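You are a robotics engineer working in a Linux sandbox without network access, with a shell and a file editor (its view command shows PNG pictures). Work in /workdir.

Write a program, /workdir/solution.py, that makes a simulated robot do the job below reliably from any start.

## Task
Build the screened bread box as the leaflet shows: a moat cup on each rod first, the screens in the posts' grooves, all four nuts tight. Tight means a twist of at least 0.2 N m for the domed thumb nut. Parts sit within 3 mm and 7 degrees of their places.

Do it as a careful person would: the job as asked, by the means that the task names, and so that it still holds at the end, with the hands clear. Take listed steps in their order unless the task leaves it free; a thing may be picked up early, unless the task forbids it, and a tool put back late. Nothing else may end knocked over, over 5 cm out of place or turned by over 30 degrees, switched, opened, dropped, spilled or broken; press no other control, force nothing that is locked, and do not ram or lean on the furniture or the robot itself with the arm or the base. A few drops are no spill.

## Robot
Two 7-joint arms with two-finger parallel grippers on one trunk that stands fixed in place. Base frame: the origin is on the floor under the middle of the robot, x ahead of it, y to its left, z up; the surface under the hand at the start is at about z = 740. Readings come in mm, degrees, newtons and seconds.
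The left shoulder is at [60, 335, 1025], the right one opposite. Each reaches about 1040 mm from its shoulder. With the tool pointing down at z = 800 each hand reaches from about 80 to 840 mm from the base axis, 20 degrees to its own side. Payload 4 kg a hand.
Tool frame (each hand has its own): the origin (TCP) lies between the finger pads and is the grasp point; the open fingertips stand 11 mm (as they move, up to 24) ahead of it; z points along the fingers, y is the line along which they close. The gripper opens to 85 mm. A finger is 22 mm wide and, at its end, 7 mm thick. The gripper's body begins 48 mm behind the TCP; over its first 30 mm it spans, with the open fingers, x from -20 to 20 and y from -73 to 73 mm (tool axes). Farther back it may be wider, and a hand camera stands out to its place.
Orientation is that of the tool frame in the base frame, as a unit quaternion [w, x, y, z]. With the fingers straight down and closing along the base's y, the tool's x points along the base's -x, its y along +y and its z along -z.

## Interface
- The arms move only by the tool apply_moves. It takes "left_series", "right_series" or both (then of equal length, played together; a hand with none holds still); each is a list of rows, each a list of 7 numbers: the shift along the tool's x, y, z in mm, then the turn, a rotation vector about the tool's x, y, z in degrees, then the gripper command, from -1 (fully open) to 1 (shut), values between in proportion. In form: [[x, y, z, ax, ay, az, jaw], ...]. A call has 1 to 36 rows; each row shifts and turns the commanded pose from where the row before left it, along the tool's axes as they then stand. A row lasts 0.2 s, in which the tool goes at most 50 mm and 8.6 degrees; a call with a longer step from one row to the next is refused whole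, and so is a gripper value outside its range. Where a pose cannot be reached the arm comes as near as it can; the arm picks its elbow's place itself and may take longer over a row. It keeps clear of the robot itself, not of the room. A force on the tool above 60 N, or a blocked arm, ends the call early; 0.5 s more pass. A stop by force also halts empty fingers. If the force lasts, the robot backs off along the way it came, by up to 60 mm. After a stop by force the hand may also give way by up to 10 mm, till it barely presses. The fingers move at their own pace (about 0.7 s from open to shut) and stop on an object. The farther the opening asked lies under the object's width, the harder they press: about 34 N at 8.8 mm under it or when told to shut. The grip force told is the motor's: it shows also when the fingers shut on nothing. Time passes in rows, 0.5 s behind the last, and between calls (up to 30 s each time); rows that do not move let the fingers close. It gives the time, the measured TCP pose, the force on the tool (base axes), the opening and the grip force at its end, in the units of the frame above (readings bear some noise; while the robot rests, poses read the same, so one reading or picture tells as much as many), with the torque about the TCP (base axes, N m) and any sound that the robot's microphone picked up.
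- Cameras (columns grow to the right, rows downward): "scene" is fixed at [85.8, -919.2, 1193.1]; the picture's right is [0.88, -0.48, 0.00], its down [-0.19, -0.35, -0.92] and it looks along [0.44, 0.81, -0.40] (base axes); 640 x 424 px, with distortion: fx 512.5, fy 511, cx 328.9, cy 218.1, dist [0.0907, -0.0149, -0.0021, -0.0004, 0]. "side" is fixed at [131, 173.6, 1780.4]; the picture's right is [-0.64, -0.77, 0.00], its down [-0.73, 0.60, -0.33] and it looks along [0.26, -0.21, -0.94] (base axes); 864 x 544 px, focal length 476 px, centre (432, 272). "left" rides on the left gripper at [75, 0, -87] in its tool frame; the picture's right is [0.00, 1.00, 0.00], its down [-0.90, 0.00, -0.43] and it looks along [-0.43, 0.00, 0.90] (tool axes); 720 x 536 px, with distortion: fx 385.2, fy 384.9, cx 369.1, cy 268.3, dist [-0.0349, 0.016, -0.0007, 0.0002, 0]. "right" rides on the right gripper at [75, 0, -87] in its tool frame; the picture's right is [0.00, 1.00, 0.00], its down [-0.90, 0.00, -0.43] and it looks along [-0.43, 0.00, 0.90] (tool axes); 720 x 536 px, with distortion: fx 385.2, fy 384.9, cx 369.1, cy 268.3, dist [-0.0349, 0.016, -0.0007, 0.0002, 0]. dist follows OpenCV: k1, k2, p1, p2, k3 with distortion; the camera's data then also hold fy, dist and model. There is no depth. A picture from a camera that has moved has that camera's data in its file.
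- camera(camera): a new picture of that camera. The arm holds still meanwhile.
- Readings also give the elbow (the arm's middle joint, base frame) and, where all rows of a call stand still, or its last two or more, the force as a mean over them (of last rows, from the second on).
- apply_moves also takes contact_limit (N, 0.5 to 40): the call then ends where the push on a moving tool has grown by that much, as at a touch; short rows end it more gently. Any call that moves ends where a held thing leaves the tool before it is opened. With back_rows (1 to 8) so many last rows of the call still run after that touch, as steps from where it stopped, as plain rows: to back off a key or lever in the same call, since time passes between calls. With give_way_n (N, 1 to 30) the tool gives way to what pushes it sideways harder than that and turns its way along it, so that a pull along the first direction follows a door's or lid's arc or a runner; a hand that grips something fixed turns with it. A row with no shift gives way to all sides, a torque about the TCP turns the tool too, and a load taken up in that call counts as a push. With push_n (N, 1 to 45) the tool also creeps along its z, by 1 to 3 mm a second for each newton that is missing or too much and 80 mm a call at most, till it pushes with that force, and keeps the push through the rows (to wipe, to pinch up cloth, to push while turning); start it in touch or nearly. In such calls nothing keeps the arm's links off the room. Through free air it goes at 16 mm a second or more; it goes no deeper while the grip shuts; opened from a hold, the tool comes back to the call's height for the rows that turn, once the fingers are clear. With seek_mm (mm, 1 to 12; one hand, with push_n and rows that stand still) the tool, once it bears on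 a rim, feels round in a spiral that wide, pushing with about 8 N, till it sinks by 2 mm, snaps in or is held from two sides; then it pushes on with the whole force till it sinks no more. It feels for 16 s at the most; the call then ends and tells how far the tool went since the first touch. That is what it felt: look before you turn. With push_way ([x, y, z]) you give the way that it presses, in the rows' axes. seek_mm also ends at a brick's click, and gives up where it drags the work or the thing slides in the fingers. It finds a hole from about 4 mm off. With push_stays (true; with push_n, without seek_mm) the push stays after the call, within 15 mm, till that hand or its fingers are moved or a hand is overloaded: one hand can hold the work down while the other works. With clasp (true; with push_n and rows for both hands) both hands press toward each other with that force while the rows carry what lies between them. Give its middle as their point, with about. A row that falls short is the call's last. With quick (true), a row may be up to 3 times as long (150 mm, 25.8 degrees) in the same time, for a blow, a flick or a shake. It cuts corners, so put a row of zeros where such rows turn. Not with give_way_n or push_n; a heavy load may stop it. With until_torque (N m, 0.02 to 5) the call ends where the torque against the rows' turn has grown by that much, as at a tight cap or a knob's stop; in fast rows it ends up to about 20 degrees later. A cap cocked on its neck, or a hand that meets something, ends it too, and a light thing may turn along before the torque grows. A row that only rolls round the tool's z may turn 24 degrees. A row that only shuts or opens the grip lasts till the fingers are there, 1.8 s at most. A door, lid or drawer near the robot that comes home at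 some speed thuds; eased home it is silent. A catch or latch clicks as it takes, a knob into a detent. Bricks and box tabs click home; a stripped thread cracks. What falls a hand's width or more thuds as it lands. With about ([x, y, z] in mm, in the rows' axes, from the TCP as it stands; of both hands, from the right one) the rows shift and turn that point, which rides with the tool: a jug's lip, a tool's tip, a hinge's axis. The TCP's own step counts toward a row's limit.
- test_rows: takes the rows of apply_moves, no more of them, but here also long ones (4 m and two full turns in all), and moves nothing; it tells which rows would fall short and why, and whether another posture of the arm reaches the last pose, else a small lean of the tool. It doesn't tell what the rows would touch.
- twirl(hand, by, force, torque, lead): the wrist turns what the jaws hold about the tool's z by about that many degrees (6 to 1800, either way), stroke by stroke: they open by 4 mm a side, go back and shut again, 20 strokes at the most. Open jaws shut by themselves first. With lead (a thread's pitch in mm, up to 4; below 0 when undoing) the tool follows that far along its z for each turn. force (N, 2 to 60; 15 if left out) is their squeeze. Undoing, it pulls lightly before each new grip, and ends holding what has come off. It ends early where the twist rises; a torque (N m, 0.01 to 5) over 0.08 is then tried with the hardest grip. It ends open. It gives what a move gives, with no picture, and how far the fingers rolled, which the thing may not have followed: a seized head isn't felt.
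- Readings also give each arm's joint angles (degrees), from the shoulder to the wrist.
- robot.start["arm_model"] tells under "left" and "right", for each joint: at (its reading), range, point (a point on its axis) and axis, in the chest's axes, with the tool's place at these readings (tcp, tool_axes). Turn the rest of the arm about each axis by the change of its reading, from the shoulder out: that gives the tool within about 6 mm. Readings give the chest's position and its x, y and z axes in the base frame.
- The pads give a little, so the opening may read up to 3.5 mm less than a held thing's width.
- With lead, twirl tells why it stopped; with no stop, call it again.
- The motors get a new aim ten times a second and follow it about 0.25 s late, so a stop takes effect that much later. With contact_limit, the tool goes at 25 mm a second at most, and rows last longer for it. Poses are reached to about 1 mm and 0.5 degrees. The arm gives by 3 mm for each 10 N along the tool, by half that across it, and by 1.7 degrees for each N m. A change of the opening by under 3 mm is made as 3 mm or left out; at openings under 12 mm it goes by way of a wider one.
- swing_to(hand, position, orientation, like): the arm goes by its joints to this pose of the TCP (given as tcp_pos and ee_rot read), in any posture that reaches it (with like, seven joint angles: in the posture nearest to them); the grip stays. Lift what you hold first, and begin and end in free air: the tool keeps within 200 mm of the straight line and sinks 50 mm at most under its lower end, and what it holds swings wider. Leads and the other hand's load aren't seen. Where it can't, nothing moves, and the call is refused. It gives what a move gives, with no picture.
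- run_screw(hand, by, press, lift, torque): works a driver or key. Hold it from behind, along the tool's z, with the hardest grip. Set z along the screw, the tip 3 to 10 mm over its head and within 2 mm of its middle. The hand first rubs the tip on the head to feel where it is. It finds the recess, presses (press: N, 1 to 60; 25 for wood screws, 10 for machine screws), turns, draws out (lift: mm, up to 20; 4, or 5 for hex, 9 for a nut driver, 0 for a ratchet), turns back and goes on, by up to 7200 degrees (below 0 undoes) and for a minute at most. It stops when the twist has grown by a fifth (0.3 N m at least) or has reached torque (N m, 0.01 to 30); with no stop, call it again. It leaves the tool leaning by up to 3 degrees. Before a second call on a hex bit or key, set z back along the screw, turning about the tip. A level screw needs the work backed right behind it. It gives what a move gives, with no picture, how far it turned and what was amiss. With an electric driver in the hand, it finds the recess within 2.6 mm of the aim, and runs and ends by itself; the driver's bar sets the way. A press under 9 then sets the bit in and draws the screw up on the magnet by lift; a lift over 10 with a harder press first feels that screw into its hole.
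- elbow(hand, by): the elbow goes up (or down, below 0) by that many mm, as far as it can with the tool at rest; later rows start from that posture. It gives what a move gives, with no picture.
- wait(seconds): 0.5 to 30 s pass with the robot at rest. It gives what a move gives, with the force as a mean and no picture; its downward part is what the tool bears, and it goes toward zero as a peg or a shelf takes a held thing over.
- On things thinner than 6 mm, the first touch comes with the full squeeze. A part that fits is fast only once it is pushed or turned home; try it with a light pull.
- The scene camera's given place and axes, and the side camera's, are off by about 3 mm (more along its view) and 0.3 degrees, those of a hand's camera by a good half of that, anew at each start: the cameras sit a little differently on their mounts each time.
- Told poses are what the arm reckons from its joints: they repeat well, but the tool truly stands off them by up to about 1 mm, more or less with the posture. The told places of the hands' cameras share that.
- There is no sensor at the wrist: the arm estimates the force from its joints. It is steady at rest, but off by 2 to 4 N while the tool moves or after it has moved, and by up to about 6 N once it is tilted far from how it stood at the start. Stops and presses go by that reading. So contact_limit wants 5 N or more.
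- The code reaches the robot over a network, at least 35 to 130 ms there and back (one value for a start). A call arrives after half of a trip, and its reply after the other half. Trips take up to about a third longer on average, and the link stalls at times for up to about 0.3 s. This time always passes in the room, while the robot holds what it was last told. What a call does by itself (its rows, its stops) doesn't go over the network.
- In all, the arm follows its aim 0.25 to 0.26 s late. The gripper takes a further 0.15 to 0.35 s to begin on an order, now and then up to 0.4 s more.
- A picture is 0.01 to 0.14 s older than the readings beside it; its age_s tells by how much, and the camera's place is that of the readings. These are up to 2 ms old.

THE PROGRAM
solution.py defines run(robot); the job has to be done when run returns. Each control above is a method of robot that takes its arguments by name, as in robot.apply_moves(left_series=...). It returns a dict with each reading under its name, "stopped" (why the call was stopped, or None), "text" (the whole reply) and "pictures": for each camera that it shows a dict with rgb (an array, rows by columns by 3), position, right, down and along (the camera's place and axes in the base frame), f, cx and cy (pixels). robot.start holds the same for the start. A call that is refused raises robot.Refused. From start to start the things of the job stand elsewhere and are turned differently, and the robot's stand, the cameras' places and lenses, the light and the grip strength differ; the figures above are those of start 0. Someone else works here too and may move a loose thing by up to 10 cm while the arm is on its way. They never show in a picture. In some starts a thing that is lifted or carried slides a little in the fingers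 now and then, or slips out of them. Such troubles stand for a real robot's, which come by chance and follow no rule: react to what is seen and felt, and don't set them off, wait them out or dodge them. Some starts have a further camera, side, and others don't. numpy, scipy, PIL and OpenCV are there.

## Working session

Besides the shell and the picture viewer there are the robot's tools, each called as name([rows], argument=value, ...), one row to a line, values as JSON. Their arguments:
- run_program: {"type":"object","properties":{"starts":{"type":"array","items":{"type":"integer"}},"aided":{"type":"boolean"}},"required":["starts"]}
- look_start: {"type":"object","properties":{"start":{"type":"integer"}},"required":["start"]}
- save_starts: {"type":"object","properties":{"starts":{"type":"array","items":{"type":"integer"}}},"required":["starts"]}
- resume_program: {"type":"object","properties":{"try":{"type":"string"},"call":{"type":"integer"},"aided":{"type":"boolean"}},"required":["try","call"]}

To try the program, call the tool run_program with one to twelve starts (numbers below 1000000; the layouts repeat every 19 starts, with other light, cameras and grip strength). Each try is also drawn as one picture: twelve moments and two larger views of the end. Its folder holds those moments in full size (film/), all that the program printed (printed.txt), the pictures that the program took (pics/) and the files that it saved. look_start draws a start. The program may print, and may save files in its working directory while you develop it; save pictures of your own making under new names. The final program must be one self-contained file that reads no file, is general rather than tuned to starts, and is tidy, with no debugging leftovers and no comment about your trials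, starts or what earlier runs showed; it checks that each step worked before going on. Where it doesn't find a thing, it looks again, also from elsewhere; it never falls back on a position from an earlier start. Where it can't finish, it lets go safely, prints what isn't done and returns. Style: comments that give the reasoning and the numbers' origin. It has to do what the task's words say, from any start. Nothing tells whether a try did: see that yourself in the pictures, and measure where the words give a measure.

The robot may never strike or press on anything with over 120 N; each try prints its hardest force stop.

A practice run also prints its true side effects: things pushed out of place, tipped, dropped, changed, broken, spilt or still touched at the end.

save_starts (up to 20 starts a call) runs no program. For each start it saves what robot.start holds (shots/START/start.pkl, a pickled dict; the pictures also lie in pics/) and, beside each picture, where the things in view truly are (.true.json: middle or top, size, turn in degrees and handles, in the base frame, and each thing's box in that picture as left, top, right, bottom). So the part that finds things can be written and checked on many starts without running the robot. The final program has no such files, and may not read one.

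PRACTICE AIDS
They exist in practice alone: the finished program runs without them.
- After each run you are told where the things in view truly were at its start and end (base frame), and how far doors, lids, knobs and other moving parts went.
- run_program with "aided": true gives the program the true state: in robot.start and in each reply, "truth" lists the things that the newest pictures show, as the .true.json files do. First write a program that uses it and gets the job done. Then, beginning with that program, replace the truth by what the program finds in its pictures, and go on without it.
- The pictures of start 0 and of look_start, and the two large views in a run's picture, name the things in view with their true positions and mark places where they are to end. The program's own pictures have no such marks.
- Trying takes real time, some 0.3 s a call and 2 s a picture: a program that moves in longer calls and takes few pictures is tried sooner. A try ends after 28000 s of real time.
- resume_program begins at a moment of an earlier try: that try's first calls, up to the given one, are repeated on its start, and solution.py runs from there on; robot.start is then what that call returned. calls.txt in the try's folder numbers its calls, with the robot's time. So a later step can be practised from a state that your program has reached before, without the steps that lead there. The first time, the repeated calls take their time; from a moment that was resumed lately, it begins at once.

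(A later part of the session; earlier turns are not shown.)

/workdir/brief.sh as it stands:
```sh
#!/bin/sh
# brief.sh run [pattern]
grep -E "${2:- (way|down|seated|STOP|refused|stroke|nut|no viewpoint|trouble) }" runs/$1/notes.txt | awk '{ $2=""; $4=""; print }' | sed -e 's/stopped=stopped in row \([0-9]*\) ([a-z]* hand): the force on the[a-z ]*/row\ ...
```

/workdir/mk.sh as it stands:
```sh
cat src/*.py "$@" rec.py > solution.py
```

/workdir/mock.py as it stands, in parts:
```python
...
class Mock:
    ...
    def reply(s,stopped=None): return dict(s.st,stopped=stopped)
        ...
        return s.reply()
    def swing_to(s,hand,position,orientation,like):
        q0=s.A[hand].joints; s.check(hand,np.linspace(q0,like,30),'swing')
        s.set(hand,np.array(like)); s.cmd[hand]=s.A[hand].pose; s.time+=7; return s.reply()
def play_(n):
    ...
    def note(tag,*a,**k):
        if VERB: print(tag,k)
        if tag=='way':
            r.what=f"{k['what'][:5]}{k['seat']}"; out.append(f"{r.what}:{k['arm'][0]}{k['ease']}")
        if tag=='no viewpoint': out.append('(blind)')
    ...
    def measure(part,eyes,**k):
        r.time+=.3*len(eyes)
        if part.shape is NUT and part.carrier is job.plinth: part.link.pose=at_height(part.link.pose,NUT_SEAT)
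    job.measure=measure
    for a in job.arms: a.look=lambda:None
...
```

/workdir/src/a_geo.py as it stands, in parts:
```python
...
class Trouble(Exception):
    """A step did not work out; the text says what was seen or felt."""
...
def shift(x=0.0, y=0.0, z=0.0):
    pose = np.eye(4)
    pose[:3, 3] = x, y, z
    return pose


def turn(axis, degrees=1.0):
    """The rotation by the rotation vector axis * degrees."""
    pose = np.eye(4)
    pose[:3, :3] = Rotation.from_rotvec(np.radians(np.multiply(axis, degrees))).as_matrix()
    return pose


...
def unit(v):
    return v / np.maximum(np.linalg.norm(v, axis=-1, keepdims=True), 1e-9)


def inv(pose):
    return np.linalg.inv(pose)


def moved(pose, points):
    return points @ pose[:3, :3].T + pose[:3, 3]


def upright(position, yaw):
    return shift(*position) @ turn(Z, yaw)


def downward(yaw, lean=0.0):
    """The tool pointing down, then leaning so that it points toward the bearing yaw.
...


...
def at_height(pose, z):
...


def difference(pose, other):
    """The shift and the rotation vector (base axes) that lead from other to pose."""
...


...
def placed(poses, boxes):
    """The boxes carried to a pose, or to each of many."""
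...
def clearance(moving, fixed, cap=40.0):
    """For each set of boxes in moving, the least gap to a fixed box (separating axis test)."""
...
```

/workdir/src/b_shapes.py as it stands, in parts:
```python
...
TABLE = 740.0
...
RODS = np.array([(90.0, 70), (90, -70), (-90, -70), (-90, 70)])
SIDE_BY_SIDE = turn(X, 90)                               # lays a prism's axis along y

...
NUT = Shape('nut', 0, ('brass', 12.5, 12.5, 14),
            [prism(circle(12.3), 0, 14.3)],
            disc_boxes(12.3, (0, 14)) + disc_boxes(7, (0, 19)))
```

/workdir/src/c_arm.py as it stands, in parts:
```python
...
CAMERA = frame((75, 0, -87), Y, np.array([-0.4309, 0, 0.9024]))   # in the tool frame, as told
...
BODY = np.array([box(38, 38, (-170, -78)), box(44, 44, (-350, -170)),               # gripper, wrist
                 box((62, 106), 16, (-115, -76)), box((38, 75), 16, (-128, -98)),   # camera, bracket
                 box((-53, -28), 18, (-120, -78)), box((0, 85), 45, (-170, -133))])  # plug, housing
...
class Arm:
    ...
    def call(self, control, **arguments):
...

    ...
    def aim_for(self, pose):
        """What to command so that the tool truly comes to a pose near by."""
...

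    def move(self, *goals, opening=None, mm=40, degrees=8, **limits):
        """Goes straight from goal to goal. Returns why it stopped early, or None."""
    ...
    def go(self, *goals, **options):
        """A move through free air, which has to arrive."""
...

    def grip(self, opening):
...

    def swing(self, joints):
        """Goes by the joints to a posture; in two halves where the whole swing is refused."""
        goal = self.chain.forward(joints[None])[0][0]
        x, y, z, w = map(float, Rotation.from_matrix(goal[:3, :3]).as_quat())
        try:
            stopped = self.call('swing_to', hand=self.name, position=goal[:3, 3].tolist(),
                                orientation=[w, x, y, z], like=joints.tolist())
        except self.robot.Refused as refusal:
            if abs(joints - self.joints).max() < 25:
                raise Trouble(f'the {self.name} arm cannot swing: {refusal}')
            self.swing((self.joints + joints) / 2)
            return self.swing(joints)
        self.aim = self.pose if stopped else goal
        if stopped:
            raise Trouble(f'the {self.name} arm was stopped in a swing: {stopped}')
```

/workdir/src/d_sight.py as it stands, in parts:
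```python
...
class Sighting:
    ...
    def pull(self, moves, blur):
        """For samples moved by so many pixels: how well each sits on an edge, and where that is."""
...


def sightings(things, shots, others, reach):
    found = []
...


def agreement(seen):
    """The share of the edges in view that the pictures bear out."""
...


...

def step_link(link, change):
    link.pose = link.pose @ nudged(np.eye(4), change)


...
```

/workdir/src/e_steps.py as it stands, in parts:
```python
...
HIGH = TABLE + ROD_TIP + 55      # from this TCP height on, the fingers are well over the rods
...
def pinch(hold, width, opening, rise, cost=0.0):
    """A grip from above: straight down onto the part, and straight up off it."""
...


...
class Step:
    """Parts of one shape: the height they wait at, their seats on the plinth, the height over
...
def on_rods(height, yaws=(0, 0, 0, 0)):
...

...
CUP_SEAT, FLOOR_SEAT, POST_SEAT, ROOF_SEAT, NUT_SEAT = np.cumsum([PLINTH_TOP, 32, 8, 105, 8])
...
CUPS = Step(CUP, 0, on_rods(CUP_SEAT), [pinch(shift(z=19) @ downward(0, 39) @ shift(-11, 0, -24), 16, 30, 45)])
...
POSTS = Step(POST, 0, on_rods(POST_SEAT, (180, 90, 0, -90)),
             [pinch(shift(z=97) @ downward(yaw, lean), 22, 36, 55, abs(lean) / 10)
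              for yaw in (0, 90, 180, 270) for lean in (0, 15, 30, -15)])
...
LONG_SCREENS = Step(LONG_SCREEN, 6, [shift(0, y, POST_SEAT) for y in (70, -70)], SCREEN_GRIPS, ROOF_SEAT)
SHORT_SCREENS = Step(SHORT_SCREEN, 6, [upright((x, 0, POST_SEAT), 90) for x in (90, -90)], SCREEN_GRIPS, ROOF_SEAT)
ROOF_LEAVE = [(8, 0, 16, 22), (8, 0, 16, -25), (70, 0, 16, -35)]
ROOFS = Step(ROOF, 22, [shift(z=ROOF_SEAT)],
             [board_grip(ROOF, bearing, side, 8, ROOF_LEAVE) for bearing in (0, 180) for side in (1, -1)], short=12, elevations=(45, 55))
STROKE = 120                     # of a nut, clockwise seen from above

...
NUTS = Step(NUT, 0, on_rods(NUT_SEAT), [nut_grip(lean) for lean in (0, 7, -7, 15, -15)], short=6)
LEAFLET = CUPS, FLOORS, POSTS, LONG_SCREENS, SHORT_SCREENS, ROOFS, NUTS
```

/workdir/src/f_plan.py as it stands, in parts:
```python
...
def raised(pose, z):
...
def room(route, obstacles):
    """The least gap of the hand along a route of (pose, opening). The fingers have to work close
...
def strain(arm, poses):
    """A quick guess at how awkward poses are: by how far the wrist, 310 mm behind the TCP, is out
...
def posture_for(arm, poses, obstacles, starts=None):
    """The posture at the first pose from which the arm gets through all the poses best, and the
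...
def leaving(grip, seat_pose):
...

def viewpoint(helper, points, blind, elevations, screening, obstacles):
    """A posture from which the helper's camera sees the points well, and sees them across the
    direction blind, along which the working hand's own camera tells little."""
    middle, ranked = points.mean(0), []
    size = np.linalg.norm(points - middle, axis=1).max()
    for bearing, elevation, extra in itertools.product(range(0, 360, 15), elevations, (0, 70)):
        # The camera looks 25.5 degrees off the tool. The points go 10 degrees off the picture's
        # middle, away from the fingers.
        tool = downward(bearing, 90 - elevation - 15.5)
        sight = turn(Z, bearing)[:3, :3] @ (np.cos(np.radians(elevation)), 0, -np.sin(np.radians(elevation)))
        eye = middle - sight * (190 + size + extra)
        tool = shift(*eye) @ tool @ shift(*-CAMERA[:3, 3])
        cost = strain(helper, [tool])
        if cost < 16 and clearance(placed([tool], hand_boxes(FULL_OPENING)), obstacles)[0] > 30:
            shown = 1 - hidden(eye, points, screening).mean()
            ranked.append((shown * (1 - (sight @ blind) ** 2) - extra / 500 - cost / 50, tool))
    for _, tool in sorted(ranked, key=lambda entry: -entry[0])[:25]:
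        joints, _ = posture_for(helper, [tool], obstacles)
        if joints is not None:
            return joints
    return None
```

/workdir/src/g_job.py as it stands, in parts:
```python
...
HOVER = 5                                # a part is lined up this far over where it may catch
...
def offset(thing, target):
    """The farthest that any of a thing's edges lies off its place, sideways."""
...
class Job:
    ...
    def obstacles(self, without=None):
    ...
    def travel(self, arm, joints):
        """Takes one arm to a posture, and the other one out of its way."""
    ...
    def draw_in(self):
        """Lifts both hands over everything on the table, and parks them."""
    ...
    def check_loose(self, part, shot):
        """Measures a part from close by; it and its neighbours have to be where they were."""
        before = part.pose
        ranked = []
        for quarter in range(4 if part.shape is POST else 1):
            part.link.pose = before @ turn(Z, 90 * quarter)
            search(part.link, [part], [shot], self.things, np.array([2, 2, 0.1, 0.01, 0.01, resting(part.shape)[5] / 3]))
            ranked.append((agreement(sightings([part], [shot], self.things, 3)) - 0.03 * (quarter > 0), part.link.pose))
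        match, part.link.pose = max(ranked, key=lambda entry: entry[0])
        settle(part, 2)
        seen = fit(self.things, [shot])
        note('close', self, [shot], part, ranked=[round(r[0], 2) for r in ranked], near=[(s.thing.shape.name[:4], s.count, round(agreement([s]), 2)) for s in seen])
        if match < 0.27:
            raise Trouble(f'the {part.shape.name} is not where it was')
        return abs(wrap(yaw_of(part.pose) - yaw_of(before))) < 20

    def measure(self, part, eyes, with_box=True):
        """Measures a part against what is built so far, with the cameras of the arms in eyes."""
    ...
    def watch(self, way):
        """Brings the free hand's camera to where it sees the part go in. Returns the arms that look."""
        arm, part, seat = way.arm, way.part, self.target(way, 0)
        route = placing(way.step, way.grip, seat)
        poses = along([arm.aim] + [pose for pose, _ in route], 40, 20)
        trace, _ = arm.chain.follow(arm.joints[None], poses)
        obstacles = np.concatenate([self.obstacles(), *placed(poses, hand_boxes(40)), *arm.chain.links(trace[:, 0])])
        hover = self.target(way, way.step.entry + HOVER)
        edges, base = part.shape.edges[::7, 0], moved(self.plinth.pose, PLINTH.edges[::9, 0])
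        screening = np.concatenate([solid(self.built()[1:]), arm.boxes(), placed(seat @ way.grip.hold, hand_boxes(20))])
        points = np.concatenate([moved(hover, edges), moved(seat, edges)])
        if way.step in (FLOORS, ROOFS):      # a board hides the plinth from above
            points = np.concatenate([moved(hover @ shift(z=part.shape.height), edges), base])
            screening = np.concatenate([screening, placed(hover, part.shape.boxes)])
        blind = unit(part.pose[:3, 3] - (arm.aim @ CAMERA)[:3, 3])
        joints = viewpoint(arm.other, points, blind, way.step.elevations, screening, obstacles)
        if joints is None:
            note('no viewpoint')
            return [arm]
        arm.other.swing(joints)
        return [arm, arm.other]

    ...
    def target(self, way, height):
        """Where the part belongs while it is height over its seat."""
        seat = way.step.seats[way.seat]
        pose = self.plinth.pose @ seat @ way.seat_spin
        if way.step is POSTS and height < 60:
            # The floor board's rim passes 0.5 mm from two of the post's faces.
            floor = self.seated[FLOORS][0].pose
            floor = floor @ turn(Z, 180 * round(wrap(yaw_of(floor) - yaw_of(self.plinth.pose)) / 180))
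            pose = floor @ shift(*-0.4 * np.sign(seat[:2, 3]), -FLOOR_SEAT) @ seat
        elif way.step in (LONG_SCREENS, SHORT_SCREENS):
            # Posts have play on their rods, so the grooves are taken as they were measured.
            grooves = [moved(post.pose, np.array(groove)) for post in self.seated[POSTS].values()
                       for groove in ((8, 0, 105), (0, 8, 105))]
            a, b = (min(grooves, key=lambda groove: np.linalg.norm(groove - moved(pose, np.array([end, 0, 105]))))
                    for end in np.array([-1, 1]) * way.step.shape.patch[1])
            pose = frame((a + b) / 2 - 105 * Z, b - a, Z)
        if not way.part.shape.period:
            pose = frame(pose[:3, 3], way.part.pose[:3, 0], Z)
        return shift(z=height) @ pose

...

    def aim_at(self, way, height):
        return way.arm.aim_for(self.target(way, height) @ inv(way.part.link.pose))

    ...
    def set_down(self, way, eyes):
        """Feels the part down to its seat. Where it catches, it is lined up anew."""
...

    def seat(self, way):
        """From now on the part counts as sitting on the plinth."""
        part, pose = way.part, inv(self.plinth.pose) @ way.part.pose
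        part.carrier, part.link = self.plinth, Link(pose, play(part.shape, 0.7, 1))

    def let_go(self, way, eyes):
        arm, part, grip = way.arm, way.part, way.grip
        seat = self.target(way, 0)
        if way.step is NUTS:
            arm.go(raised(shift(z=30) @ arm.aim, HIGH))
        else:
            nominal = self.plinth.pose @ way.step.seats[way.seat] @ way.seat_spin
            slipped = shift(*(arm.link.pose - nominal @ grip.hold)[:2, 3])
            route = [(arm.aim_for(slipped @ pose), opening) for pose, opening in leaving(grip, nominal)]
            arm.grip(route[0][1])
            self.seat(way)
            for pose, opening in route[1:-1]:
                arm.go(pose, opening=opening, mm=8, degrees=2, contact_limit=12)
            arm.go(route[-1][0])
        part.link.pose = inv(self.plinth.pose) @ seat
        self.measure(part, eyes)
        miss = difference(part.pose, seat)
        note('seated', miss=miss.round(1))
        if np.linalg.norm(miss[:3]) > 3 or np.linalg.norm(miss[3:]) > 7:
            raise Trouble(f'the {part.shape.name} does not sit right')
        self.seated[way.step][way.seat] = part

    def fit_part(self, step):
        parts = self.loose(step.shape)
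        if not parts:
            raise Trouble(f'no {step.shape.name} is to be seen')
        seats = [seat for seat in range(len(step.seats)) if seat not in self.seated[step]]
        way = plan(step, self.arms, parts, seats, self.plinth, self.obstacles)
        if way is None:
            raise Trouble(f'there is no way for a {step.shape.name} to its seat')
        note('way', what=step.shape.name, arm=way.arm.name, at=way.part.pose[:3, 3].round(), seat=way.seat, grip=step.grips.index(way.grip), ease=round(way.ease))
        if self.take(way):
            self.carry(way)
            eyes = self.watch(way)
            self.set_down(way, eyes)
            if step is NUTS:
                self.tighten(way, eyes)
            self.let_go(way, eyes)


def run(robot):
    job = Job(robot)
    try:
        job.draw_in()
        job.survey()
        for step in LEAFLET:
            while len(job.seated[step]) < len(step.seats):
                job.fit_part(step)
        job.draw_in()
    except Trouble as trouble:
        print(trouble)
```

```bash
cd /workdir; python - <<'E'
import re
def sub(f,a,b):
    s=open(f).read(); assert s.count(a)==1,(f,a,s.count(a)); open(f,'w').write(s.replace(a,b))
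def between(f,a,b,new):
    s=open(f).read(); i=s.index(a); j=s.index(b,i) if b else len(s); open(f,'w').write(s[:i]+new+s[j:])
D,C,E,F,G='src/d_sight.py','src/c_arm.py','src/e_steps.py','src/f_plan.py','src/g_job.py'
sub(D,'''def step_link(link, change):''','''def top_evidence(seen):
    """The same for the top outline alone, which shows a post's grooves far better than its sides do."""
    return sum(each.share * each.thing.shape.edges[each.index, 4, 1] @ (each.pull(np.zeros(1), 1.0)[0] - 0.4)
               for each in seen)


def step_link(link, change):''')
sub(C,'''    def swing(self, joints):''','''    def feel(self):
        """Feels round on a rim for the hole, and pushes down into it."""
        self.call('apply_moves', **{self.name + '_series': [[0, 0, 0, 0, 0, 0, 1]] * 3},
                  push_n=8, seek_mm=3, push_way=(-self.pose[2, :3]).tolist())
        self.aim = self.pose

    def twirl(self, degrees, torque):
        """Turns a nut about the tool's axis and ends open. Returns why it stopped early, or None."""
        stopped = self.call('twirl', hand=self.name, by=degrees, force=15, torque=torque,
                            lead=float(np.sign(degrees)) * PITCH)
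        self.aim, self.opening = self.pose, self.width
        return stopped

    def swing(self, joints):''')
sub('src/b_shapes.py','''SIDE_BY_SIDE =''','''PITCH = 1.0                                              # of the rods' thread
SIDE_BY_SIDE =''')
between(E,'STROKE = 120','LEAFLET =','''# A nut slides onto its rod till it is 6 mm over the roof. The pads meet it 7 mm from their ends.
NUTS = Step(NUT, 0, on_rods(NUT_SEAT),
            [pinch(shift(z=11 + abs(lean) / 9) @ downward(0, lean) @ shift(z=-15), 26, 38, 50, abs(lean) / 8)
             for lean in (0, 15, -15, 30, -30)], short=6)
''')
sub(F,'''(1 - (sight @ blind) ** 2)''','''np.prod(1 - (blind @ sight) ** 2)''')
sub(F,'''    direction blind, along''','''    directions blind, along''')
sub(F,'''def viewpoint(''','''def twirling(nut_pose, yaw):
    """The route of a hand that comes straight down on a nut, and the strokes that it makes there."""
    hold = upright(nut_pose[:3, 3], yaw) @ NUTS.grips[0].hold
    strokes = [hold @ turn(Z, angle) for angle in (0, 60, 125, 60, 0)]
    return [(pose, 40) for pose in (raised(hold, HIGH + 20), *strokes)]


def plan_twirl(arms, nut, obstacles):
    """The arm, its posture and the bearing of its hand for tightening a nut."""
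    ranked = []
    for yaw in range(0, 360, 20):
        route = twirling(nut.pose, yaw)
        poses, gap = [pose for pose, _ in route], room(route, obstacles)
        if gap > 3:
            ranked += [(strain(arm, poses) - min(gap, 15) / 1.5, arm, yaw, poses) for arm in arms]
    found = []
    for cost, arm, yaw, poses in sorted(ranked, key=lambda entry: entry[0])[:24]:
        joints, ease = posture_for(arm, poses, np.concatenate([obstacles, arm.other.parked]))
        if ease > 2 and clearance(placed(poses, BODY), arm.other.parked).min() > 0:
            found.append((min(ease, 20) / 2 - cost, (arm, joints, yaw)))
    if not found:
        raise Trouble('no hand gets straight over a nut')
    return max(found, key=lambda entry: entry[0])[1]


def viewpoint(''')
sub(G,'''            ranked.append((agreement(sightings([part], [shot], self.things, 3)) - 0.03 * (quarter > 0), part.link.pose))
        match, part.link.pose = max(ranked, key=lambda entry: entry[0])
''','''            seen = sightings([part], [shot], self.things, 3)
            ranked.append((top_evidence(seen), agreement(seen), part.link.pose))
        _, match, part.link.pose = max(ranked, key=lambda entry: entry[0])
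''')
sub(G,'''        blind = unit(part.pose[:3, 3] - (arm.aim @ CAMERA)[:3, 3])
''','''        blind = unit(part.pose[None, :3, 3] - (arm.aim @ CAMERA)[:3, 3])
        if way.step in SCREENS:              # the working hand sees a screen edge on
            blind = np.array([seat[:3, 0], seat[:3, 0]])
''')
sub(E,'''ROOF_LEAVE =''','''SCREENS = LONG_SCREENS, SHORT_SCREENS
ROOF_LEAVE =''')
between(G,'        if way.step is POSTS and height < 60:','            # Posts have play','''        if way.step in SCREENS:
''')
between(G,'    def aim_at(self','    def seat(self','''    def aim_at(self, way, height, change=np.eye(4)):
        return way.arm.aim_for(self.target(way, height) @ change @ inv(way.part.link.pose))

    def line_up(self, way, eyes):
        height = way.step.entry + HOVER
        for _ in range(3):
            goal = self.aim_at(way, height)
            way.arm.go(raised(way.arm.aim, goal[2, 3] + 3), shift(z=3) @ goal, goal, mm=6, degrees=2)
            self.measure(way.part, eyes)
            note('line', miss=difference(way.part.pose, self.target(way, height)).round(2), offset=round(offset(way.part, self.target(way, height)), 2))
            if offset(way.part, self.target(way, height)) < 1.1:
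                break

    def enter(self, way, eyes):
        """Feels the part onto its rods or into its grooves. A rod is thinner for its last 12 mm,
        and the holes have about 0.8 mm of play where it widens."""
        step, arm = way.step, way.arm
        past = max(step.entry - 18, step.short - 1)
        self.measure(way.part, eyes)
        for attempt in range(8):
            self.line_up(way, eyes)
            # A steady error in the measurement would spoil all tries alike, so later ones go round it.
            aside = shift(*0.8 * (attempt > 1) * turn(Z, 137 * attempt)[:3, 0])
            goal = aside @ self.aim_at(way, past)
            stopped = arm.move(at_height(goal, arm.aim[2, 3] - 3), goal, mm=2.5, contact_limit=6)
            self.measure(way.part, eyes)
            note('down', height=round(self.height(way), 1), stopped=stopped and stopped[:50], force=arm.state[arm.name + '_force'])
            if self.height(way) > past + 3 and step in (CUPS, POSTS, NUTS):
                arm.feel()
                self.measure(way.part, eyes)
                note('down', felt=round(self.height(way), 1), text=arm.state['text'][:200].replace('\\n', ' '))
            if self.height(way) < past + 3:
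                return
        raise Trouble(f'the {step.shape.name} does not go in')

    def slide(self, way, eyes):
        """Lowers a part that rods or grooves now guide."""
        step, arm = way.step, way.arm
        for attempt in range(6):
            if self.height(way) < step.short + 1.3:
                break
            change = np.eye(4)
            if step is POSTS:
                # The floor board's rim passes 0.5 mm from the post's two outer faces, so its foot
                # is swung inward by 2 mm as it goes by there; later tries vary that.
                inward = turn(Z, 45 + 30 * (0, 1, -1)[attempt % 3])[:3, 0]
                change = shift(*inward * (2 + attempt / 5)) @ turn(np.cross(inward, Z), 0.9)
            if self.height(way) > step.short + 20:
                arm.move(self.aim_at(way, step.short + 15), mm=4, contact_limit=12)
            stopped = arm.move(self.aim_at(way, step.short + 8, change), self.aim_at(way, step.short - 1, change),
                               mm=2.5, degrees=0.5, contact_limit=8 + attempt)
            self.measure(way.part, eyes)
            note('down', slid=round(self.height(way), 1), stopped=stopped and stopped[:50], force=arm.state[arm.name + '_force'])
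        if self.height(way) > step.short + 1.3:
            raise Trouble(f'the {step.shape.name} catches {self.height(way):.0f} mm over its seat')
        if step is POSTS:        # back out toward the rim, which leaves the screens the most room
            arm.move(self.aim_at(way, 0.5, shift(-0.3, -0.3)))

    def tighten(self, seat):
        nut = self.seated[NUTS][seat]
        arm, joints, yaw = plan_twirl(self.arms, nut, self.obstacles(nut))
        note('way', what='twirl', arm=arm.name, seat=seat, yaw=yaw)
        self.travel(arm, joints)
        for _ in range(8):
            arm.go(raised(arm.aim, HIGH))
            arm.go(shift(z=45) @ twirling(nut.pose, yaw)[1][0], opening=38)
            self.measure(nut, [arm])
            arm.go(arm.aim_for(twirling(nut.pose, yaw)[1][0]), mm=6, contact_limit=10)
            stopped = arm.twirl(840, 0.3)
            note('stroke', stopped=stopped, text=arm.state['text'].replace('\\n', ' ')[-150:], rolled=arm.state.get('fingers rolled'))
            if stopped:
                break
        arm.go(raised(arm.aim, HIGH))
        self.measure(nut, [arm])
        note('nut', height=round(nut.pose[2, 3] - TABLE - NUT_SEAT, 1))

''')
between(G,'        seat = self.target(way, 0)\n        if way.step is NUTS:','        part.link.pose = inv(self.plinth.pose) @ seat','''        seat = self.target(way, way.step.short * (way.step is NUTS))
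        nominal = at_height(self.plinth.pose @ way.step.seats[way.seat] @ way.seat_spin, seat[2, 3])
        first = (nominal @ grip.leave[0][0])
        slipped = shift(*(arm.link.pose - nominal @ grip.hold)[:2, 3])
        route = [(arm.aim_for(slipped @ pose), opening) for pose, opening in leaving(grip, nominal)]
        arm.grip(route[0][1])
        self.seat(way)
        for pose, opening in route[1:-1]:
            arm.go(pose, opening=opening, mm=8, degrees=2, contact_limit=12)
        arm.go(route[-1][0])
''')
sub(G,'''        first = (nominal @ grip.leave[0][0])
''','')
sub(G,'''            self.set_down(way, eyes)
            if step is NUTS:
                self.tighten(way, eyes)
''','''            self.enter(way, eyes)
            self.slide(way, eyes)
''')
sub(G,'''                job.fit_part(step)
        job.draw_in()''','''                job.fit_part(step)
        for seat in 0, 2, 1, 3:
            job.tighten(seat)
        job.draw_in()''')
sub('mock.py','''    def swing_to(s''','''    def twirl(s,hand,**k):
        s.time+=200; s.st['text']=''; return s.reply('twist')
    def swing_to(s''')
sub('mock.py','''        if part.shape is NUT and part.carrier is job.plinth: part.link.pose=at_height(part.link.pose,NUT_SEAT)
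''','')
sub('mock.py','''    job.draw_in()
    print''','''    for seat in 0,2,1,3:
        try: r.part=job.seated[NUTS][seat]; job.tighten(seat)
        except Trouble as t: out.append(f'!!{t}')
    job.draw_in()
    print''')
sub('mock.py',''':{k['arm'][0]}{k['ease']}")''',''':{k['arm'][0]}{k.get('ease','')}")''')
E
python - <<'E'
import sys; sys.path.insert(0,'/workdir')
from dev import *
inward=turn(Z,45)[:3,0]; ch=shift(*inward*2)@turn(np.cross(inward,Z),0.9); print(moved(ch,np.array([[0,0,0],[0,0,105.]])))
E
(python mock.py 0 8 > o1.txt 2>&1 &  python mock.py 1 9 > o2.txt 2>&1; wait); cat o1.txt o2.txt
```

```text
[[  1.41   1.41   0.  ]
 [  0.25   0.25 104.99]]
0 t=1991 cup3:l10 cup0:l30 cup2:r23 cup1:r28 floor0:l28 post3:r25 post1:l30 post0:l32 post2:r21 long 0:r30 long 1:r36 short0:r22 short1:r24 roof0:r15 nut2:r40 nut3:l39 nut0:r27 nut1:r28 twirl0:r twirl2:l twirl1:r twirl3:l
8 t=1756 cup3:l28 cup0:l30 cup1:l30 cup2:r24 floor0:l24 post2:l30 post1:l37 post3:l16 post0:r31 long 1:l26 long 0:l26 short1:l17 short0:l21 roof0:r16 nut1:r31 nut0:r30 nut2:r40 nut3:l24 !!no hand gets straight over a nut twirl2:l twirl1:r twirl3:l
1 t=1972 cup3:r17 cup2:l38 cup0:r25 cup1:r13 floor0:l29 post2:l31 post1:l38 post3:r31 post0:r22 long 0:r33 long 1:r31 short1:r37 short0:r22 roof0:r21 nut2:l31 nut3:l27 nut0:r29 nut1:l26 twirl0:r twirl2:l twirl1:r twirl3:r
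9 t=2006 cup3:l31 cup0:l31 cup1:l34 cup2:l32 floor0:l22 post0:l32 post2:l31 post1:l38 post3:r32 long 1:l22 long 0:r21 short0:r17 short1:l18 roof0:r14 nut0:r31 nut3:l29 nut2:r30 nut1:r31 twirl0:r twirl2:l twirl1:r twirl3:l
```

```bash
cd /workdir; sh mk.sh; python -c "import ast;ast.parse(open('solution.py').read())"
```

```text
(no output)
```

run_program(starts=[0,1,2,3,6,9], aided=true)

```text
start 0: the program ran to its end; ended at 1092 s after 596 calls; force stops 0; side effects: fs roof is still touched; fs nut3 is still touched; picture: runs/025_start0/film.png
truly, at the start (base frame, mm): bread box plinth middle [510.0, -40.0, 831.0], turned -90.0 degrees; rimmed floor board middle [541.0, 231.0, 768.0], turned -94.0 degrees; green roof board middle [501.0, -295.0, 769.0], turned -81.0 degrees; moat cup middle [293.0, -211.0, 756.0], turned -91.0 degrees; grooved post middle [371.0, -141.0, 792.0], turned -62.0 degrees; moat cup middle [285.0, -281.0, 756.0], turned -95.0 degrees; grooved post middle [354.0, -276.0, 792.0], turned 65.0 degrees; moat cup middle [300.0, -391.0, 756.0], turned -90.0 degrees; grooved post middle [315.0, -335.0, 792.0], turned 7.0 degrees; moat cup middle [355.0, -477.0, 756.0], turned 70.0 degrees; grooved post middle [504.0, -446.0, 792.0], turned -178.0 degrees; long fly screen middle [383.0, 245.0, 798.0], turned -105.0 degrees; long fly screen middle [350.0, 254.0, 798.0], turned -105.0 degrees; short fly screen middle [317.0, 263.0, 798.0], turned -105.0 degrees; short fly screen middle [284.0, 271.0, 798.0], turned -105.0 degrees; domed thumb nut middle [348.0, -10.0, 750.0], turned -51.0 degrees
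truly, at the end (base frame, mm): bread box plinth middle [505.0, -43.0, 831.0], turned -93.0 degrees; rimmed floor board middle [505.0, -44.0, 794.0], turned -93.0 degrees; green roof board middle [506.0, -44.0, 908.0], turned -93.0 degrees; moat cup middle [440.0, 50.0, 772.0], turned -128.0 degrees; grooved post middle [431.0, -129.0, 849.0], turned 1.0 degrees; moat cup middle [571.0, -136.0, 772.0], turned -96.0 degrees; grooved post middle [571.0, -136.0, 848.0], turned 84.0 degrees; moat cup middle [431.0, -130.0, 772.0], turned -100.0 degrees; grooved post middle [439.0, 50.0, 848.0], turned -94.0 degrees; moat cup middle [579.0, 43.0, 772.0], turned 70.0 degrees; grooved post middle [580.0, 43.0, 848.0], turned 176.0 degrees; long fly screen middle [575.0, -46.0, 848.0], turned -92.0 degrees; long fly screen middle [435.0, -39.0, 848.0], turned -93.0 degrees; short fly screen middle [501.0, -132.0, 848.0], turned 177.0 degrees; short fly screen middle [510.0, 47.0, 848.0], turned 178.0 degrees; domed thumb nut middle [348.0, -10.0, 750.0], turned -51.0 degrees
the nut is not to be seen where it should be

start 1: the program ran to its end; ended at 957 s after 497 calls; force stops 0; side effects: none; picture: runs/025_start1/film.png
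truly, at the start (base frame, mm): bread box plinth middle [503.0, -88.0, 831.0], turned -100.0 degrees; rimmed floor board middle [516.0, 186.0, 768.0], turned -88.0 degrees; green roof board middle [528.0, -383.0, 769.0], turned -104.0 degrees; moat cup middle [279.0, -257.0, 756.0], turned -101.0 degrees; grooved post middle [274.0, -175.0, 792.0], turned -64.0 degrees; moat cup middle [266.0, -343.0, 756.0], turned -91.0 degrees; grooved post middle [390.0, -279.0, 792.0], turned 71.0 degrees; moat cup middle [304.0, -418.0, 756.0], turned -94.0 degrees; grooved post middle [368.0, -345.0, 792.0], turned 3.0 degrees; moat cup middle [280.0, -526.0, 756.0], turned -54.0 degrees; grooved post middle [391.0, -507.0, 792.0], turned 178.0 degrees; long fly screen middle [373.0, 201.0, 798.0], turned -94.0 degrees; long fly screen middle [339.0, 203.0, 798.0], turned -94.0 degrees; short fly screen middle [305.0, 205.0, 798.0], turned -94.0 degrees; short fly screen middle [271.0, 207.0, 798.0], turned -94.0 degrees; domed thumb nut middle [266.0, -27.0, 750.0], turned 69.0 degrees
truly, at the end (base frame, mm): bread box plinth middle [504.0, -88.0, 831.0], turned -100.0 degrees; rimmed floor board middle [504.0, -89.0, 794.0], turned -100.0 degrees; green roof board middle [528.0, -383.0, 769.0], turned -104.0 degrees; moat cup middle [420.0, -165.0, 772.0], turned -109.0 degrees; grooved post middle [451.0, 13.0, 848.0], turned -100.0 degrees; moat cup middle [451.0, 13.0, 772.0], turned -76.0 degrees; grooved post middle [557.0, -189.0, 848.0], turned 80.0 degrees; moat cup middle [590.0, -12.0, 772.0], turned -111.0 degrees; grooved post middle [420.0, -164.0, 848.0], turned -10.0 degrees; moat cup middle [557.0, -188.0, 772.0], turned -49.0 degrees; grooved post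 middle [588.0, -12.0, 848.0], turned 169.0 degrees; long fly screen middle [572.0, -101.0, 848.0], turned -100.0 degrees; long fly screen middle [436.0, -75.0, 848.0], turned -100.0 degrees; short fly screen middle [519.0, 1.0, 848.0], turned 170.0 degrees; short fly screen middle [489.0, -177.0, 848.0], turned 169.0 degrees; domed thumb nut middle [266.0, -27.0, 750.0], turned 69.0 degrees
there is no way for a roof to its seat

start 2: the program ran to its end; ended at 1159 s after 640 calls; force stops 0; side effects: none; picture: runs/025_start2/film.png
truly, at the start (base frame, mm): bread box plinth middle [536.0, -7.0, 831.0], turned -91.0 degrees; rimmed floor board middle [578.0, 238.0, 768.0], turned -87.0 degrees; green roof board middle [555.0, -268.0, 769.0], turned -93.0 degrees; moat cup middle [321.0, -106.0, 756.0], turned -65.0 degrees; grooved post middle [419.0, -192.0, 792.0], turned -112.0 degrees; moat cup middle [355.0, -196.0, 756.0], turned -62.0 degrees; grooved post middle [414.0, -233.0, 792.0], turned 94.0 degrees; moat cup middle [331.0, -298.0, 756.0], turned -117.0 degrees; grooved post middle [434.0, -310.0, 792.0], turned 8.0 degrees; moat cup middle [340.0, -426.0, 756.0], turned -66.0 degrees; grooved post middle [400.0, -356.0, 792.0], turned 172.0 degrees; long fly screen middle [423.0, 339.0, 798.0], turned -57.0 degrees; long fly screen middle [395.0, 320.0, 798.0], turned -57.0 degrees; short fly screen middle [366.0, 302.0, 798.0], turned -57.0 degrees; short fly screen middle [338.0, 283.0, 798.0], turned -57.0 degrees; domed thumb nut middle [382.0, 70.0, 750.0], turned 30.0 degrees
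truly, at the end (base frame, mm): bread box plinth middle [537.0, -9.0, 831.0], turned -91.0 degrees; rimmed floor board middle [537.0, -9.0, 794.0], turned -91.0 degrees; green roof board middle [537.0, -8.0, 908.0], turned -91.0 degrees; moat cup middle [465.0, -98.0, 772.0], turned -65.0 degrees; grooved post middle [469.0, 82.0, 848.0], turned -88.0 degrees; moat cup middle [608.0, 80.0, 772.0], turned -62.0 degrees; grooved post middle [465.0, -97.0, 848.0], turned 2.0 degrees; moat cup middle [468.0, 82.0, 772.0], turned -133.0 degrees; grooved post middle [605.0, -100.0, 848.0], turned 83.0 degrees; moat cup middle [605.0, -100.0, 772.0], turned -68.0 degrees; grooved post middle [608.0, 80.0, 848.0], turned 179.0 degrees; long fly screen middle [467.0, -7.0, 848.0], turned -91.0 degrees; long fly screen middle [607.0, -10.0, 848.0], turned 89.0 degrees; short fly screen middle [538.0, 81.0, 848.0], turned -1.0 degrees; short fly screen middle [535.0, -98.0, 848.0], turned 179.0 degrees; domed thumb nut middle [382.0, 70.0, 750.0], turned 30.0 degrees
the nut is not where it was

start 3: the program ran to its end; ended at 877 s after 485 calls; force stops 0; side effects: none; picture: runs/025_start3/film.png
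truly, at the start (base frame, mm): bread box plinth middle [571.0, -56.0, 831.0], turned -91.0 degrees; rimmed floor board middle [579.0, 235.0, 768.0], turned -79.0 degrees; green roof board middle [590.0, -305.0, 769.0], turned -86.0 degrees; moat cup middle [399.0, -157.0, 756.0], turned 71.0 degrees; grooved post middle [468.0, -277.0, 792.0], turned -92.0 degrees; moat cup middle [359.0, -296.0, 756.0], turned -86.0 degrees; grooved post middle [336.0, -167.0, 792.0], turned 99.0 degrees; moat cup middle [319.0, -391.0, 756.0], turned -79.0 degrees; grooved post middle [424.0, -276.0, 792.0], turned 10.0 degrees; moat cup middle [519.0, -466.0, 756.0], turned 162.0 degrees; grooved post middle [432.0, -417.0, 792.0], turned -156.0 degrees; long fly screen middle [425.0, 271.0, 798.0], turned -89.0 degrees; long fly screen middle [391.0, 270.0, 798.0], turned -89.0 degrees; short fly screen middle [357.0, 270.0, 798.0], turned -89.0 degrees; short fly screen middle [323.0, 269.0, 798.0], turned -89.0 degrees; domed thumb nut middle [387.0, 5.0, 750.0], turned -47.0 degrees
truly, at the end (base frame, mm): bread box plinth middle [571.0, -56.0, 831.0], turned -91.0 degrees; rimmed floor board middle [571.0, -56.0, 794.0], turned -91.0 degrees; green roof board middle [590.0, -305.0, 769.0], turned -86.0 degrees; moat cup middle [502.0, 35.0, 772.0], turned 84.0 degrees; grooved post middle [638.0, -148.0, 848.0], turned 89.0 degrees; moat cup middle [643.0, 32.0, 772.0], turned -88.0 degrees; grooved post middle [642.0, 33.0, 848.0], turned 177.0 degrees; moat cup middle [498.0, -144.0, 772.0], turned -65.0 degrees; grooved post middle [499.0, -144.0, 848.0], turned 3.0 degrees; moat cup middle [639.0, -148.0, 772.0], turned 157.0 degrees; grooved post middle [502.0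, 36.0, 848.0], turned -91.0 degrees; long fly screen middle [500.0, -53.0, 848.0], turned -91.0 degrees; long fly screen middle [640.0, -58.0, 848.0], turned -91.0 degrees; short fly screen middle [572.0, 35.0, 848.0], turned 179.0 degrees; short fly screen middle [569.0, -145.0, 848.0], turned 178.0 degrees; domed thumb nut middle [387.0, 5.0, 750.0], turned -47.0 degrees
there is no way for a roof to its seat

start 6: the program ran to its end; ended at 1016 s after 506 calls; force stops 0; side effects: none; picture: runs/025_start6/film.png
truly, at the start (base frame, mm): bread box plinth middle [549.0, -41.0, 831.0], turned -99.0 degrees; rimmed floor board middle [604.0, 227.0, 768.0], turned -87.0 degrees; green roof board middle [589.0, -325.0, 769.0], turned -92.0 degrees; moat cup middle [354.0, -163.0, 756.0], turned 12.0 degrees; grooved post middle [466.0, -239.0, 792.0], turned -122.0 degrees; moat cup middle [341.0, -258.0, 756.0], turned -110.0 degrees; grooved post middle [408.0, -284.0, 792.0], turned 71.0 degrees; moat cup middle [328.0, -361.0, 756.0], turned -100.0 degrees; grooved post middle [468.0, -305.0, 792.0], turned -11.0 degrees; moat cup middle [311.0, -462.0, 756.0], turned -88.0 degrees; grooved post middle [429.0, -465.0, 792.0], turned 165.0 degrees; long fly screen middle [422.0, 268.0, 798.0], turned -73.0 degrees; long fly screen middle [390.0, 258.0, 798.0], turned -73.0 degrees; short fly screen middle [357.0, 249.0, 798.0], turned -73.0 degrees; short fly screen middle [324.0, 239.0, 798.0], turned -73.0 degrees; domed thumb nut middle [449.0, 132.0, 750.0], turned -64.0 degrees
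truly, at the end (base frame, mm): bread box plinth middle [549.0, -41.0, 831.0], turned -99.0 degrees; rimmed floor board middle [549.0, -41.0, 794.0], turned -99.0 degrees; green roof board middle [549.0, -40.0, 908.0], turned -99.0 degrees; moat cup middle [633.0, 37.0, 772.0], turned 17.0 degrees; grooved post middle [494.0, 59.0, 848.0], turned -97.0 degrees; moat cup middle [494.0, 59.0, 772.0], turned -119.0 degrees; grooved post middle [604.0, -140.0, 848.0], turned 81.0 degrees; moat cup middle [467.0, -119.0, 772.0], turned -109.0 degrees; grooved post middle [467.0, -118.0, 848.0], turned -1.0 degrees; moat cup middle [605.0, -141.0, 772.0], turned -70.0 degrees; grooved post middle [632.0, 37.0, 848.0], turned 172.0 degrees; long fly screen middle [479.0, -29.0, 848.0], turned -99.0 degrees; long fly screen middle [618.0, -52.0, 848.0], turned -99.0 degrees; short fly screen middle [563.0, 49.0, 848.0], turned 171.0 degrees; short fly screen middle [535.0, -128.0, 848.0], turned 171.0 degrees; domed thumb nut middle [449.0, 132.0, 750.0], turned -64.0 degrees
the nut is not where it was

start 9: the program ran to its end; ended at 619 s after 344 calls; force stops 0; side effects: none; picture: runs/025_start9/film.png
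truly, at the start (base frame, mm): bread box plinth middle [532.0, -6.0, 831.0], turned -92.0 degrees; rimmed floor board middle [594.0, 305.0, 768.0], turned -87.0 degrees; green roof board middle [560.0, -270.0, 769.0], turned -82.0 degrees; moat cup middle [331.0, -133.0, 756.0], turned -90.0 degrees; grooved post middle [403.0, -186.0, 792.0], turned -119.0 degrees; moat cup middle [339.0, -202.0, 756.0], turned -103.0 degrees; grooved post middle [412.0, -247.0, 792.0], turned 113.0 degrees; moat cup middle [354.0, -291.0, 756.0], turned -102.0 degrees; grooved post middle [429.0, -298.0, 792.0], turned 12.0 degrees; moat cup middle [324.0, -383.0, 756.0], turned -57.0 degrees; grooved post middle [407.0, -411.0, 792.0], turned 171.0 degrees; long fly screen middle [436.0, 283.0, 798.0], turned -112.0 degrees; long fly screen middle [404.0, 295.0, 798.0], turned -112.0 degrees; short fly screen middle [373.0, 308.0, 798.0], turned -112.0 degrees; short fly screen middle [341.0, 321.0, 798.0], turned -112.0 degrees; domed thumb nut middle [355.0, 111.0, 750.0], turned 53.0 degrees
truly, at the end (base frame, mm): bread box plinth middle [532.0, -7.0, 831.0], turned -93.0 degrees; rimmed floor board middle [532.0, -7.0, 794.0], turned -93.0 degrees; green roof board middle [560.0, -270.0, 769.0], turned -82.0 degrees; moat cup middle [607.0, 79.0, 772.0], turned -72.0 degrees; grooved post middle [467.0, 87.0, 848.0], turned -92.0 degrees; moat cup middle [597.0, -101.0, 772.0], turned -105.0 degrees; grooved post middle [596.0, -101.0, 848.0], turned 87.0 degrees; moat cup middle [457.0, -93.0, 772.0], turned -131.0 degrees; grooved post middle [396.0, -251.0, 753.0], turned 51.0 degrees; moat cup middle [467.0, 87.0, 772.0], turned -68.0 degrees; grooved post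 middle [407.0, -411.0, 792.0], turned 171.0 degrees; long fly screen middle [436.0, 283.0, 798.0], turned -112.0 degrees; long fly screen middle [404.0, 295.0, 798.0], turned -112.0 degrees; short fly screen middle [373.0, 308.0, 798.0], turned -112.0 degrees; short fly screen middle [341.0, 321.0, 798.0], turned -112.0 degrees; domed thumb nut middle [355.0, 111.0, 750.0], turned 53.0 degrees
the left hand did not arrive: stopped in row 4 (left hand): the held thing left the tool; the commanded pose is now the measured one
```

```bash
cd /workdir; ls runs | tail -7; for s in 0 2 6; do echo == $s; W=170 ./brief.sh 025_start$s " (way|down|seated|refused|stroke|nut|close) " | awk '/what=roof/{f=1} f'; done; echo == 9;  W=200 ./brief.sh 025_start9 " (way|down|seated|refused|STOP|close|measure) " | tail -7
```

```text
024_start6
025_start0
025_start1
025_start2
025_start3
025_start6
025_start9
== 0
473 t883 way what=roof arm=right at=[ 501. -296. 762.] seat=0 grip=3 ease=15
478 t900 close ranked=[(28.45)] near=[('plin', 165, (0.54)), ('floo', 191, (0.63)), ('roof', 265, (0.56)), ('long', 36, (0.68)), ('shor', 122, (0.79)), ('shor', 52, (0.69
503 t938 down height=11.5  force=[-0.7, 0.2, 1.2]
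509 t948 seated miss=[ 0.2 -0.8 -0.2 0.1 -0. 0.2]
509 t948 way what=nut arm=left at=[ 316. -149. 740.] seat=0 grip=4 ease=30
513 t965 close ranked=[(-2.76)] near=[('plin', 37, (0.52)), ('floo', 22, (0.68)), ('post', 16, (0.49)), ('cup', 89, (0.79)), ('nut', 49, (0.3))] at=[ 315.6 -148.9 739.9] 
536 t995 down height=16.6 row5 =[0.6, 0.2, 1.4]
539 t1002 down felt=9.4 text=clock: 1001.9 left_tcp_pos: [576.3, -112.6, 941.2] left_ee_rot: [0.278, 0.688, -0.651, 0.161] left_force: [1.8, -0.1, 2.0] left_mean force: [
551 t1016 down height=20.8 row4 =[-0.2, 0.7, 1.6]
554 t1023 down felt=12.6 text=clock: 1022.7 left_tcp_pos: [574.1, -112.7, 938.0] left_ee_rot: [0.285, 0.69, -0.648, 0.149] left_force: [1.6, 1.1, 0.5] left_mean force: [0
566 t1037 down height=17.5 row6 =[1.7, -1.5, 2.2]
569 t1056 down felt=14.3 text=clock: 1055.9 left_tcp_pos: [589.9, -104.1, 935.0] left_ee_rot: [0.231, 0.7, -0.666, 0.114] left_force: [0.7, 0.4, 9.4] left_mean force: [1.
581 t1069 down height=17.8 row4 =[-0.1, -1.5, 1.2]
584 t1079 down felt=18.3 text=clock: 1079.0 left_tcp_pos: [565.6, -109.0, 937.1] left_ee_rot: [0.226, 0.709, -0.652, 0.142] left_force: [1.5, -0.1, 9.2] left_mean force: 
== 2
565 t1004 way what=roof arm=right at=[ 554. -268. 762.] seat=0 grip=2 ease=24
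569 t1017 close ranked=[(39.29)] near=[('plin', 133, (0.45)), ('floo', 106, (0.55)), ('roof', 269, (0.61)), ('long', 33, (0.04)), ('long', 62, (0.47)), ('shor', 61, (0.54
591 t1053 down height=11.2  force=[1.2, 2.3, 7.1]
597 t1062 seated miss=[ 0.3 -0.7 -0.2 0.1 0. -0.1]
597 t1062 way what=nut arm=right at=[390. 8. 740.] seat=0 grip=1 ease=32
602 t1091 close ranked=[(3.71)] near=[('plin', 69, (0.33)), ('floo', 57, (0.16)), ('long', 30, (0.25)), ('post', 23, (0.28)), ('cup', 117, (0.69)), ('cup', 10, (0.5)), ('
619 t1116 down height=14.4 row5 =[-1.8, 1.0, 3.2]
622 t1123 down felt=8.5 text=clock: 1123.1 left_tcp_pos: [603.9, 41.7, 1044.0] left_ee_rot: [0.296, 0.645, 0.64, -0.295] left_force: [-0.4, 3.5, -0.1] left_mean force: [-
628 t1129 down height=13.6 row6 =[-2.9, 0.4, -0.8]
631 t1138 down felt=7.1 text=clock: 1137.9 left_tcp_pos: [603.9, 41.9, 1044.0] left_ee_rot: [0.296, 0.645, 0.64, -0.295] left_force: [0.1, 2.0, -0.3] left_mean force: [-0
636 t1144 seated miss=[-0.4 -1. 0.9 -1.5 1.4 0.2]
636 t1144 way what=nut arm=right at=[381. 71. 740.] seat=1 grip=1 ease=32
640 t1159 close ranked=[(-0.24)] near=[('plin', 55, (0.49)), ('floo', 29, (0.71)), ('long', 21, (0.38)), ('cup', 32, (0.57)), ('nut', 59, (0.38)), ('nut', 59, (0.28))] at
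== 6
469 t923 way what=roof arm=right at=[ 589. -324. 762.] seat=0 grip=3 ease=17
474 t940 close ranked=[(42.06)] near=[('plin', 182, (0.45)), ('floo', 192, (0.44)), ('roof', 263, (0.66)), ('long', 44, (0.65)), ('long', 177, (0.54)), ('shor', 52, (0.59
496 t984 down height=11.2  force=[2.7, -0.9, 0.3]
502 t994 seated miss=[-0. -0.1 -0.2 0.1 0.1 -0. ]
502 t994 way what=nut arm=left at=[386. -10. 740.] seat=2 grip=2 ease=30
506 t1016 close ranked=[(-1.21)] near=[('plin', 57, (0.35)), ('floo', 76, (0.63)), ('long', 59, (0.42)), ('post', 22, (0.07)), ('cup', 19, (0.42)), ('cup', 35, (0.43)), (
== 9
328 t584 measure match=[(134, (0.53)), (341, (0.58))] built=[(0.66), (0.7)] at=[467.1 86.5 796.2] tilt=0.1 true-est=[-0. 0.6] foot=796.0 plinth=[ 0.6 -0.3]
328 t584 down slid=0.3  force=[-0.9, 2.4, 3.3]
334 t590 measure match=[(148, (0.46)), (388, (0.68))] built=[(0.67), (0.66)] at=[465.9 86.2 795.6] tilt=0.1 true-est=[1. 0.8] foot=796.0 plinth=[ 1.1 -0.1]
334 t590 seated miss=[-0.4 -0.7 -0.3 0. 0.1 1. ]
334 t590 way what=post arm=left at=[ 427. -299. 740.] seat=1 grip=14 ease=38
339 t612 close ranked=[(17.25), (12.48), (7.36), (12.15)] near=[('roof', 182, (0.68)), ('post', 325, (0.7)), ('post', 185, (0.63))] at=[ 427.4 -299.2 739.9] tilt=0.1 true-est=[1.6 1.2] foot=740.0 plin
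344 t619 STOP why=stopped in row 4 (left hand): the held thing left the tool; the commanded pose is now the measured one
```

```bash
cd /workdir; for s in 0 1 2 3 6 9; do echo "== $s"; grep -E " (way|down|seated) " runs/025_start$s/notes.txt | awk '{ if ($5=="way") printf "\n%s:", substr($6,6,5); else if ($5=="down") printf " %s", $6; else printf " |%s%s%s", $6,$7,$8 }' | sed 's/height=/h/g; s/slid=/s/g; s/felt=/f/g; s/miss=//g' | awk '{printf "%s ; ", $0}' | sed 's/ |[^;]*;/;/g'; echo; done
```

```text
== 0
 ; cup: h147.2 s-0.4; cup: h147.1 s-0.3; cup: h147.2 s0.1; cup: h147.6 s-1.1; floor: h121.5 h121.6 h114.6 s35.4; post: h112.1 f30.7 s-0.8; post: h106.9 s-0.3; post: h106.5 s0.1; post: h107.0 s0.1; long: h86.1 s-0.1; long: h86.9 s-0.6; short: h86.6 s0.3; short: h86.8 s0.1; roof: h11.5; nut: h16.6 f9.4 h20.8 f12.6 h17.5 f14.3 h17.8 f18.3 ; 
== 1
 ; cup: h146.6 s-0.8; cup: h147.6 s-1.0; cup: h147.2 s-0.5; cup: h147.5 s-0.6; floor: h122.4 h119.9 h121.8 h122.1 h115.3 s36.3; post: h112.7 f32.6 s-1.3; post: h113.1 f32.7 s-1.0; post: h113.0 f32.9 s-0.3; post: h113.2 f33.1 s-0.1; long: h86.6 s-0.2; long: h87.5 s-0.5; short: h86.9 s-0.3; short: h87.1 s-0.3; 
== 2
 ; cup: h147.4 s-0.5; cup: h147.7 s-0.1; cup: h147.1 s-0.8; cup: h147.3 s-0.5; floor: h115.5 s36.9; post: h113.2 f32.9 s0.3; post: h106.9 s-0.3; post: h113.0 f32.9 s-0.6; post: h112.9 f33.1 s-0.2; long: h86.7 s-0.6; long: h87.1 s-0.3; short: h87.0 s0.3; short: h92.9 h90.7 h91.0 h91.6 h91.0 h90.2 h94.2 h86.2 s-4.4; roof: h11.2; nut: h14.4 f8.5 h13.6 f7.1; nut: ; 
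== 3
 ; cup: h146.4 s-0.5; cup: h147.3 s-0.7; cup: h148.2 s-0.7; cup: h146.6 s-0.6; floor: h122.7 h121.7 h121.5 h121.9 h115.1 s37.0; post: h107.1 s5.7 s0.4; post: h106.3 s-0.1; post: h113.3 f33.3 s0.4; post: h106.4 s0.1; long: h86.4 s-0.3; long: h87.2 s-0.2; short: h87.8 s-0.4; short: h85.9 s0.6; 
== 6
 ; cup: h146.9 s-0.2; cup: h147.3 s-0.9; cup: h146.0 s-0.5; cup: h147.1 s-0.3; floor: h120.3 h115.5 s37.4; post: h107.9 s-0.4; post: h112.9 f33.7 s0.5; post: h113.4 f33.5 s0.3; post: h106.5 s-0.7; long: h87.4 s-0.6; long: h87.3 s-0.5; short: h87.2 s-1.8; short: h86.3 s0.0; roof: h11.2; nut: ; 
== 9
 ; cup: h147.6 s-0.1; cup: h147.7 s-0.3; cup: h147.3 s-0.8; cup: h147.1 s-0.4; floor: h121.9 h133.7 h122.8 h122.6 h122.3 h122.2 h122.3 h114.9 s37.1; post: h112.6 f33.2 s0.3; post: h112.8 f33.2 s0.3; post: ; 
```

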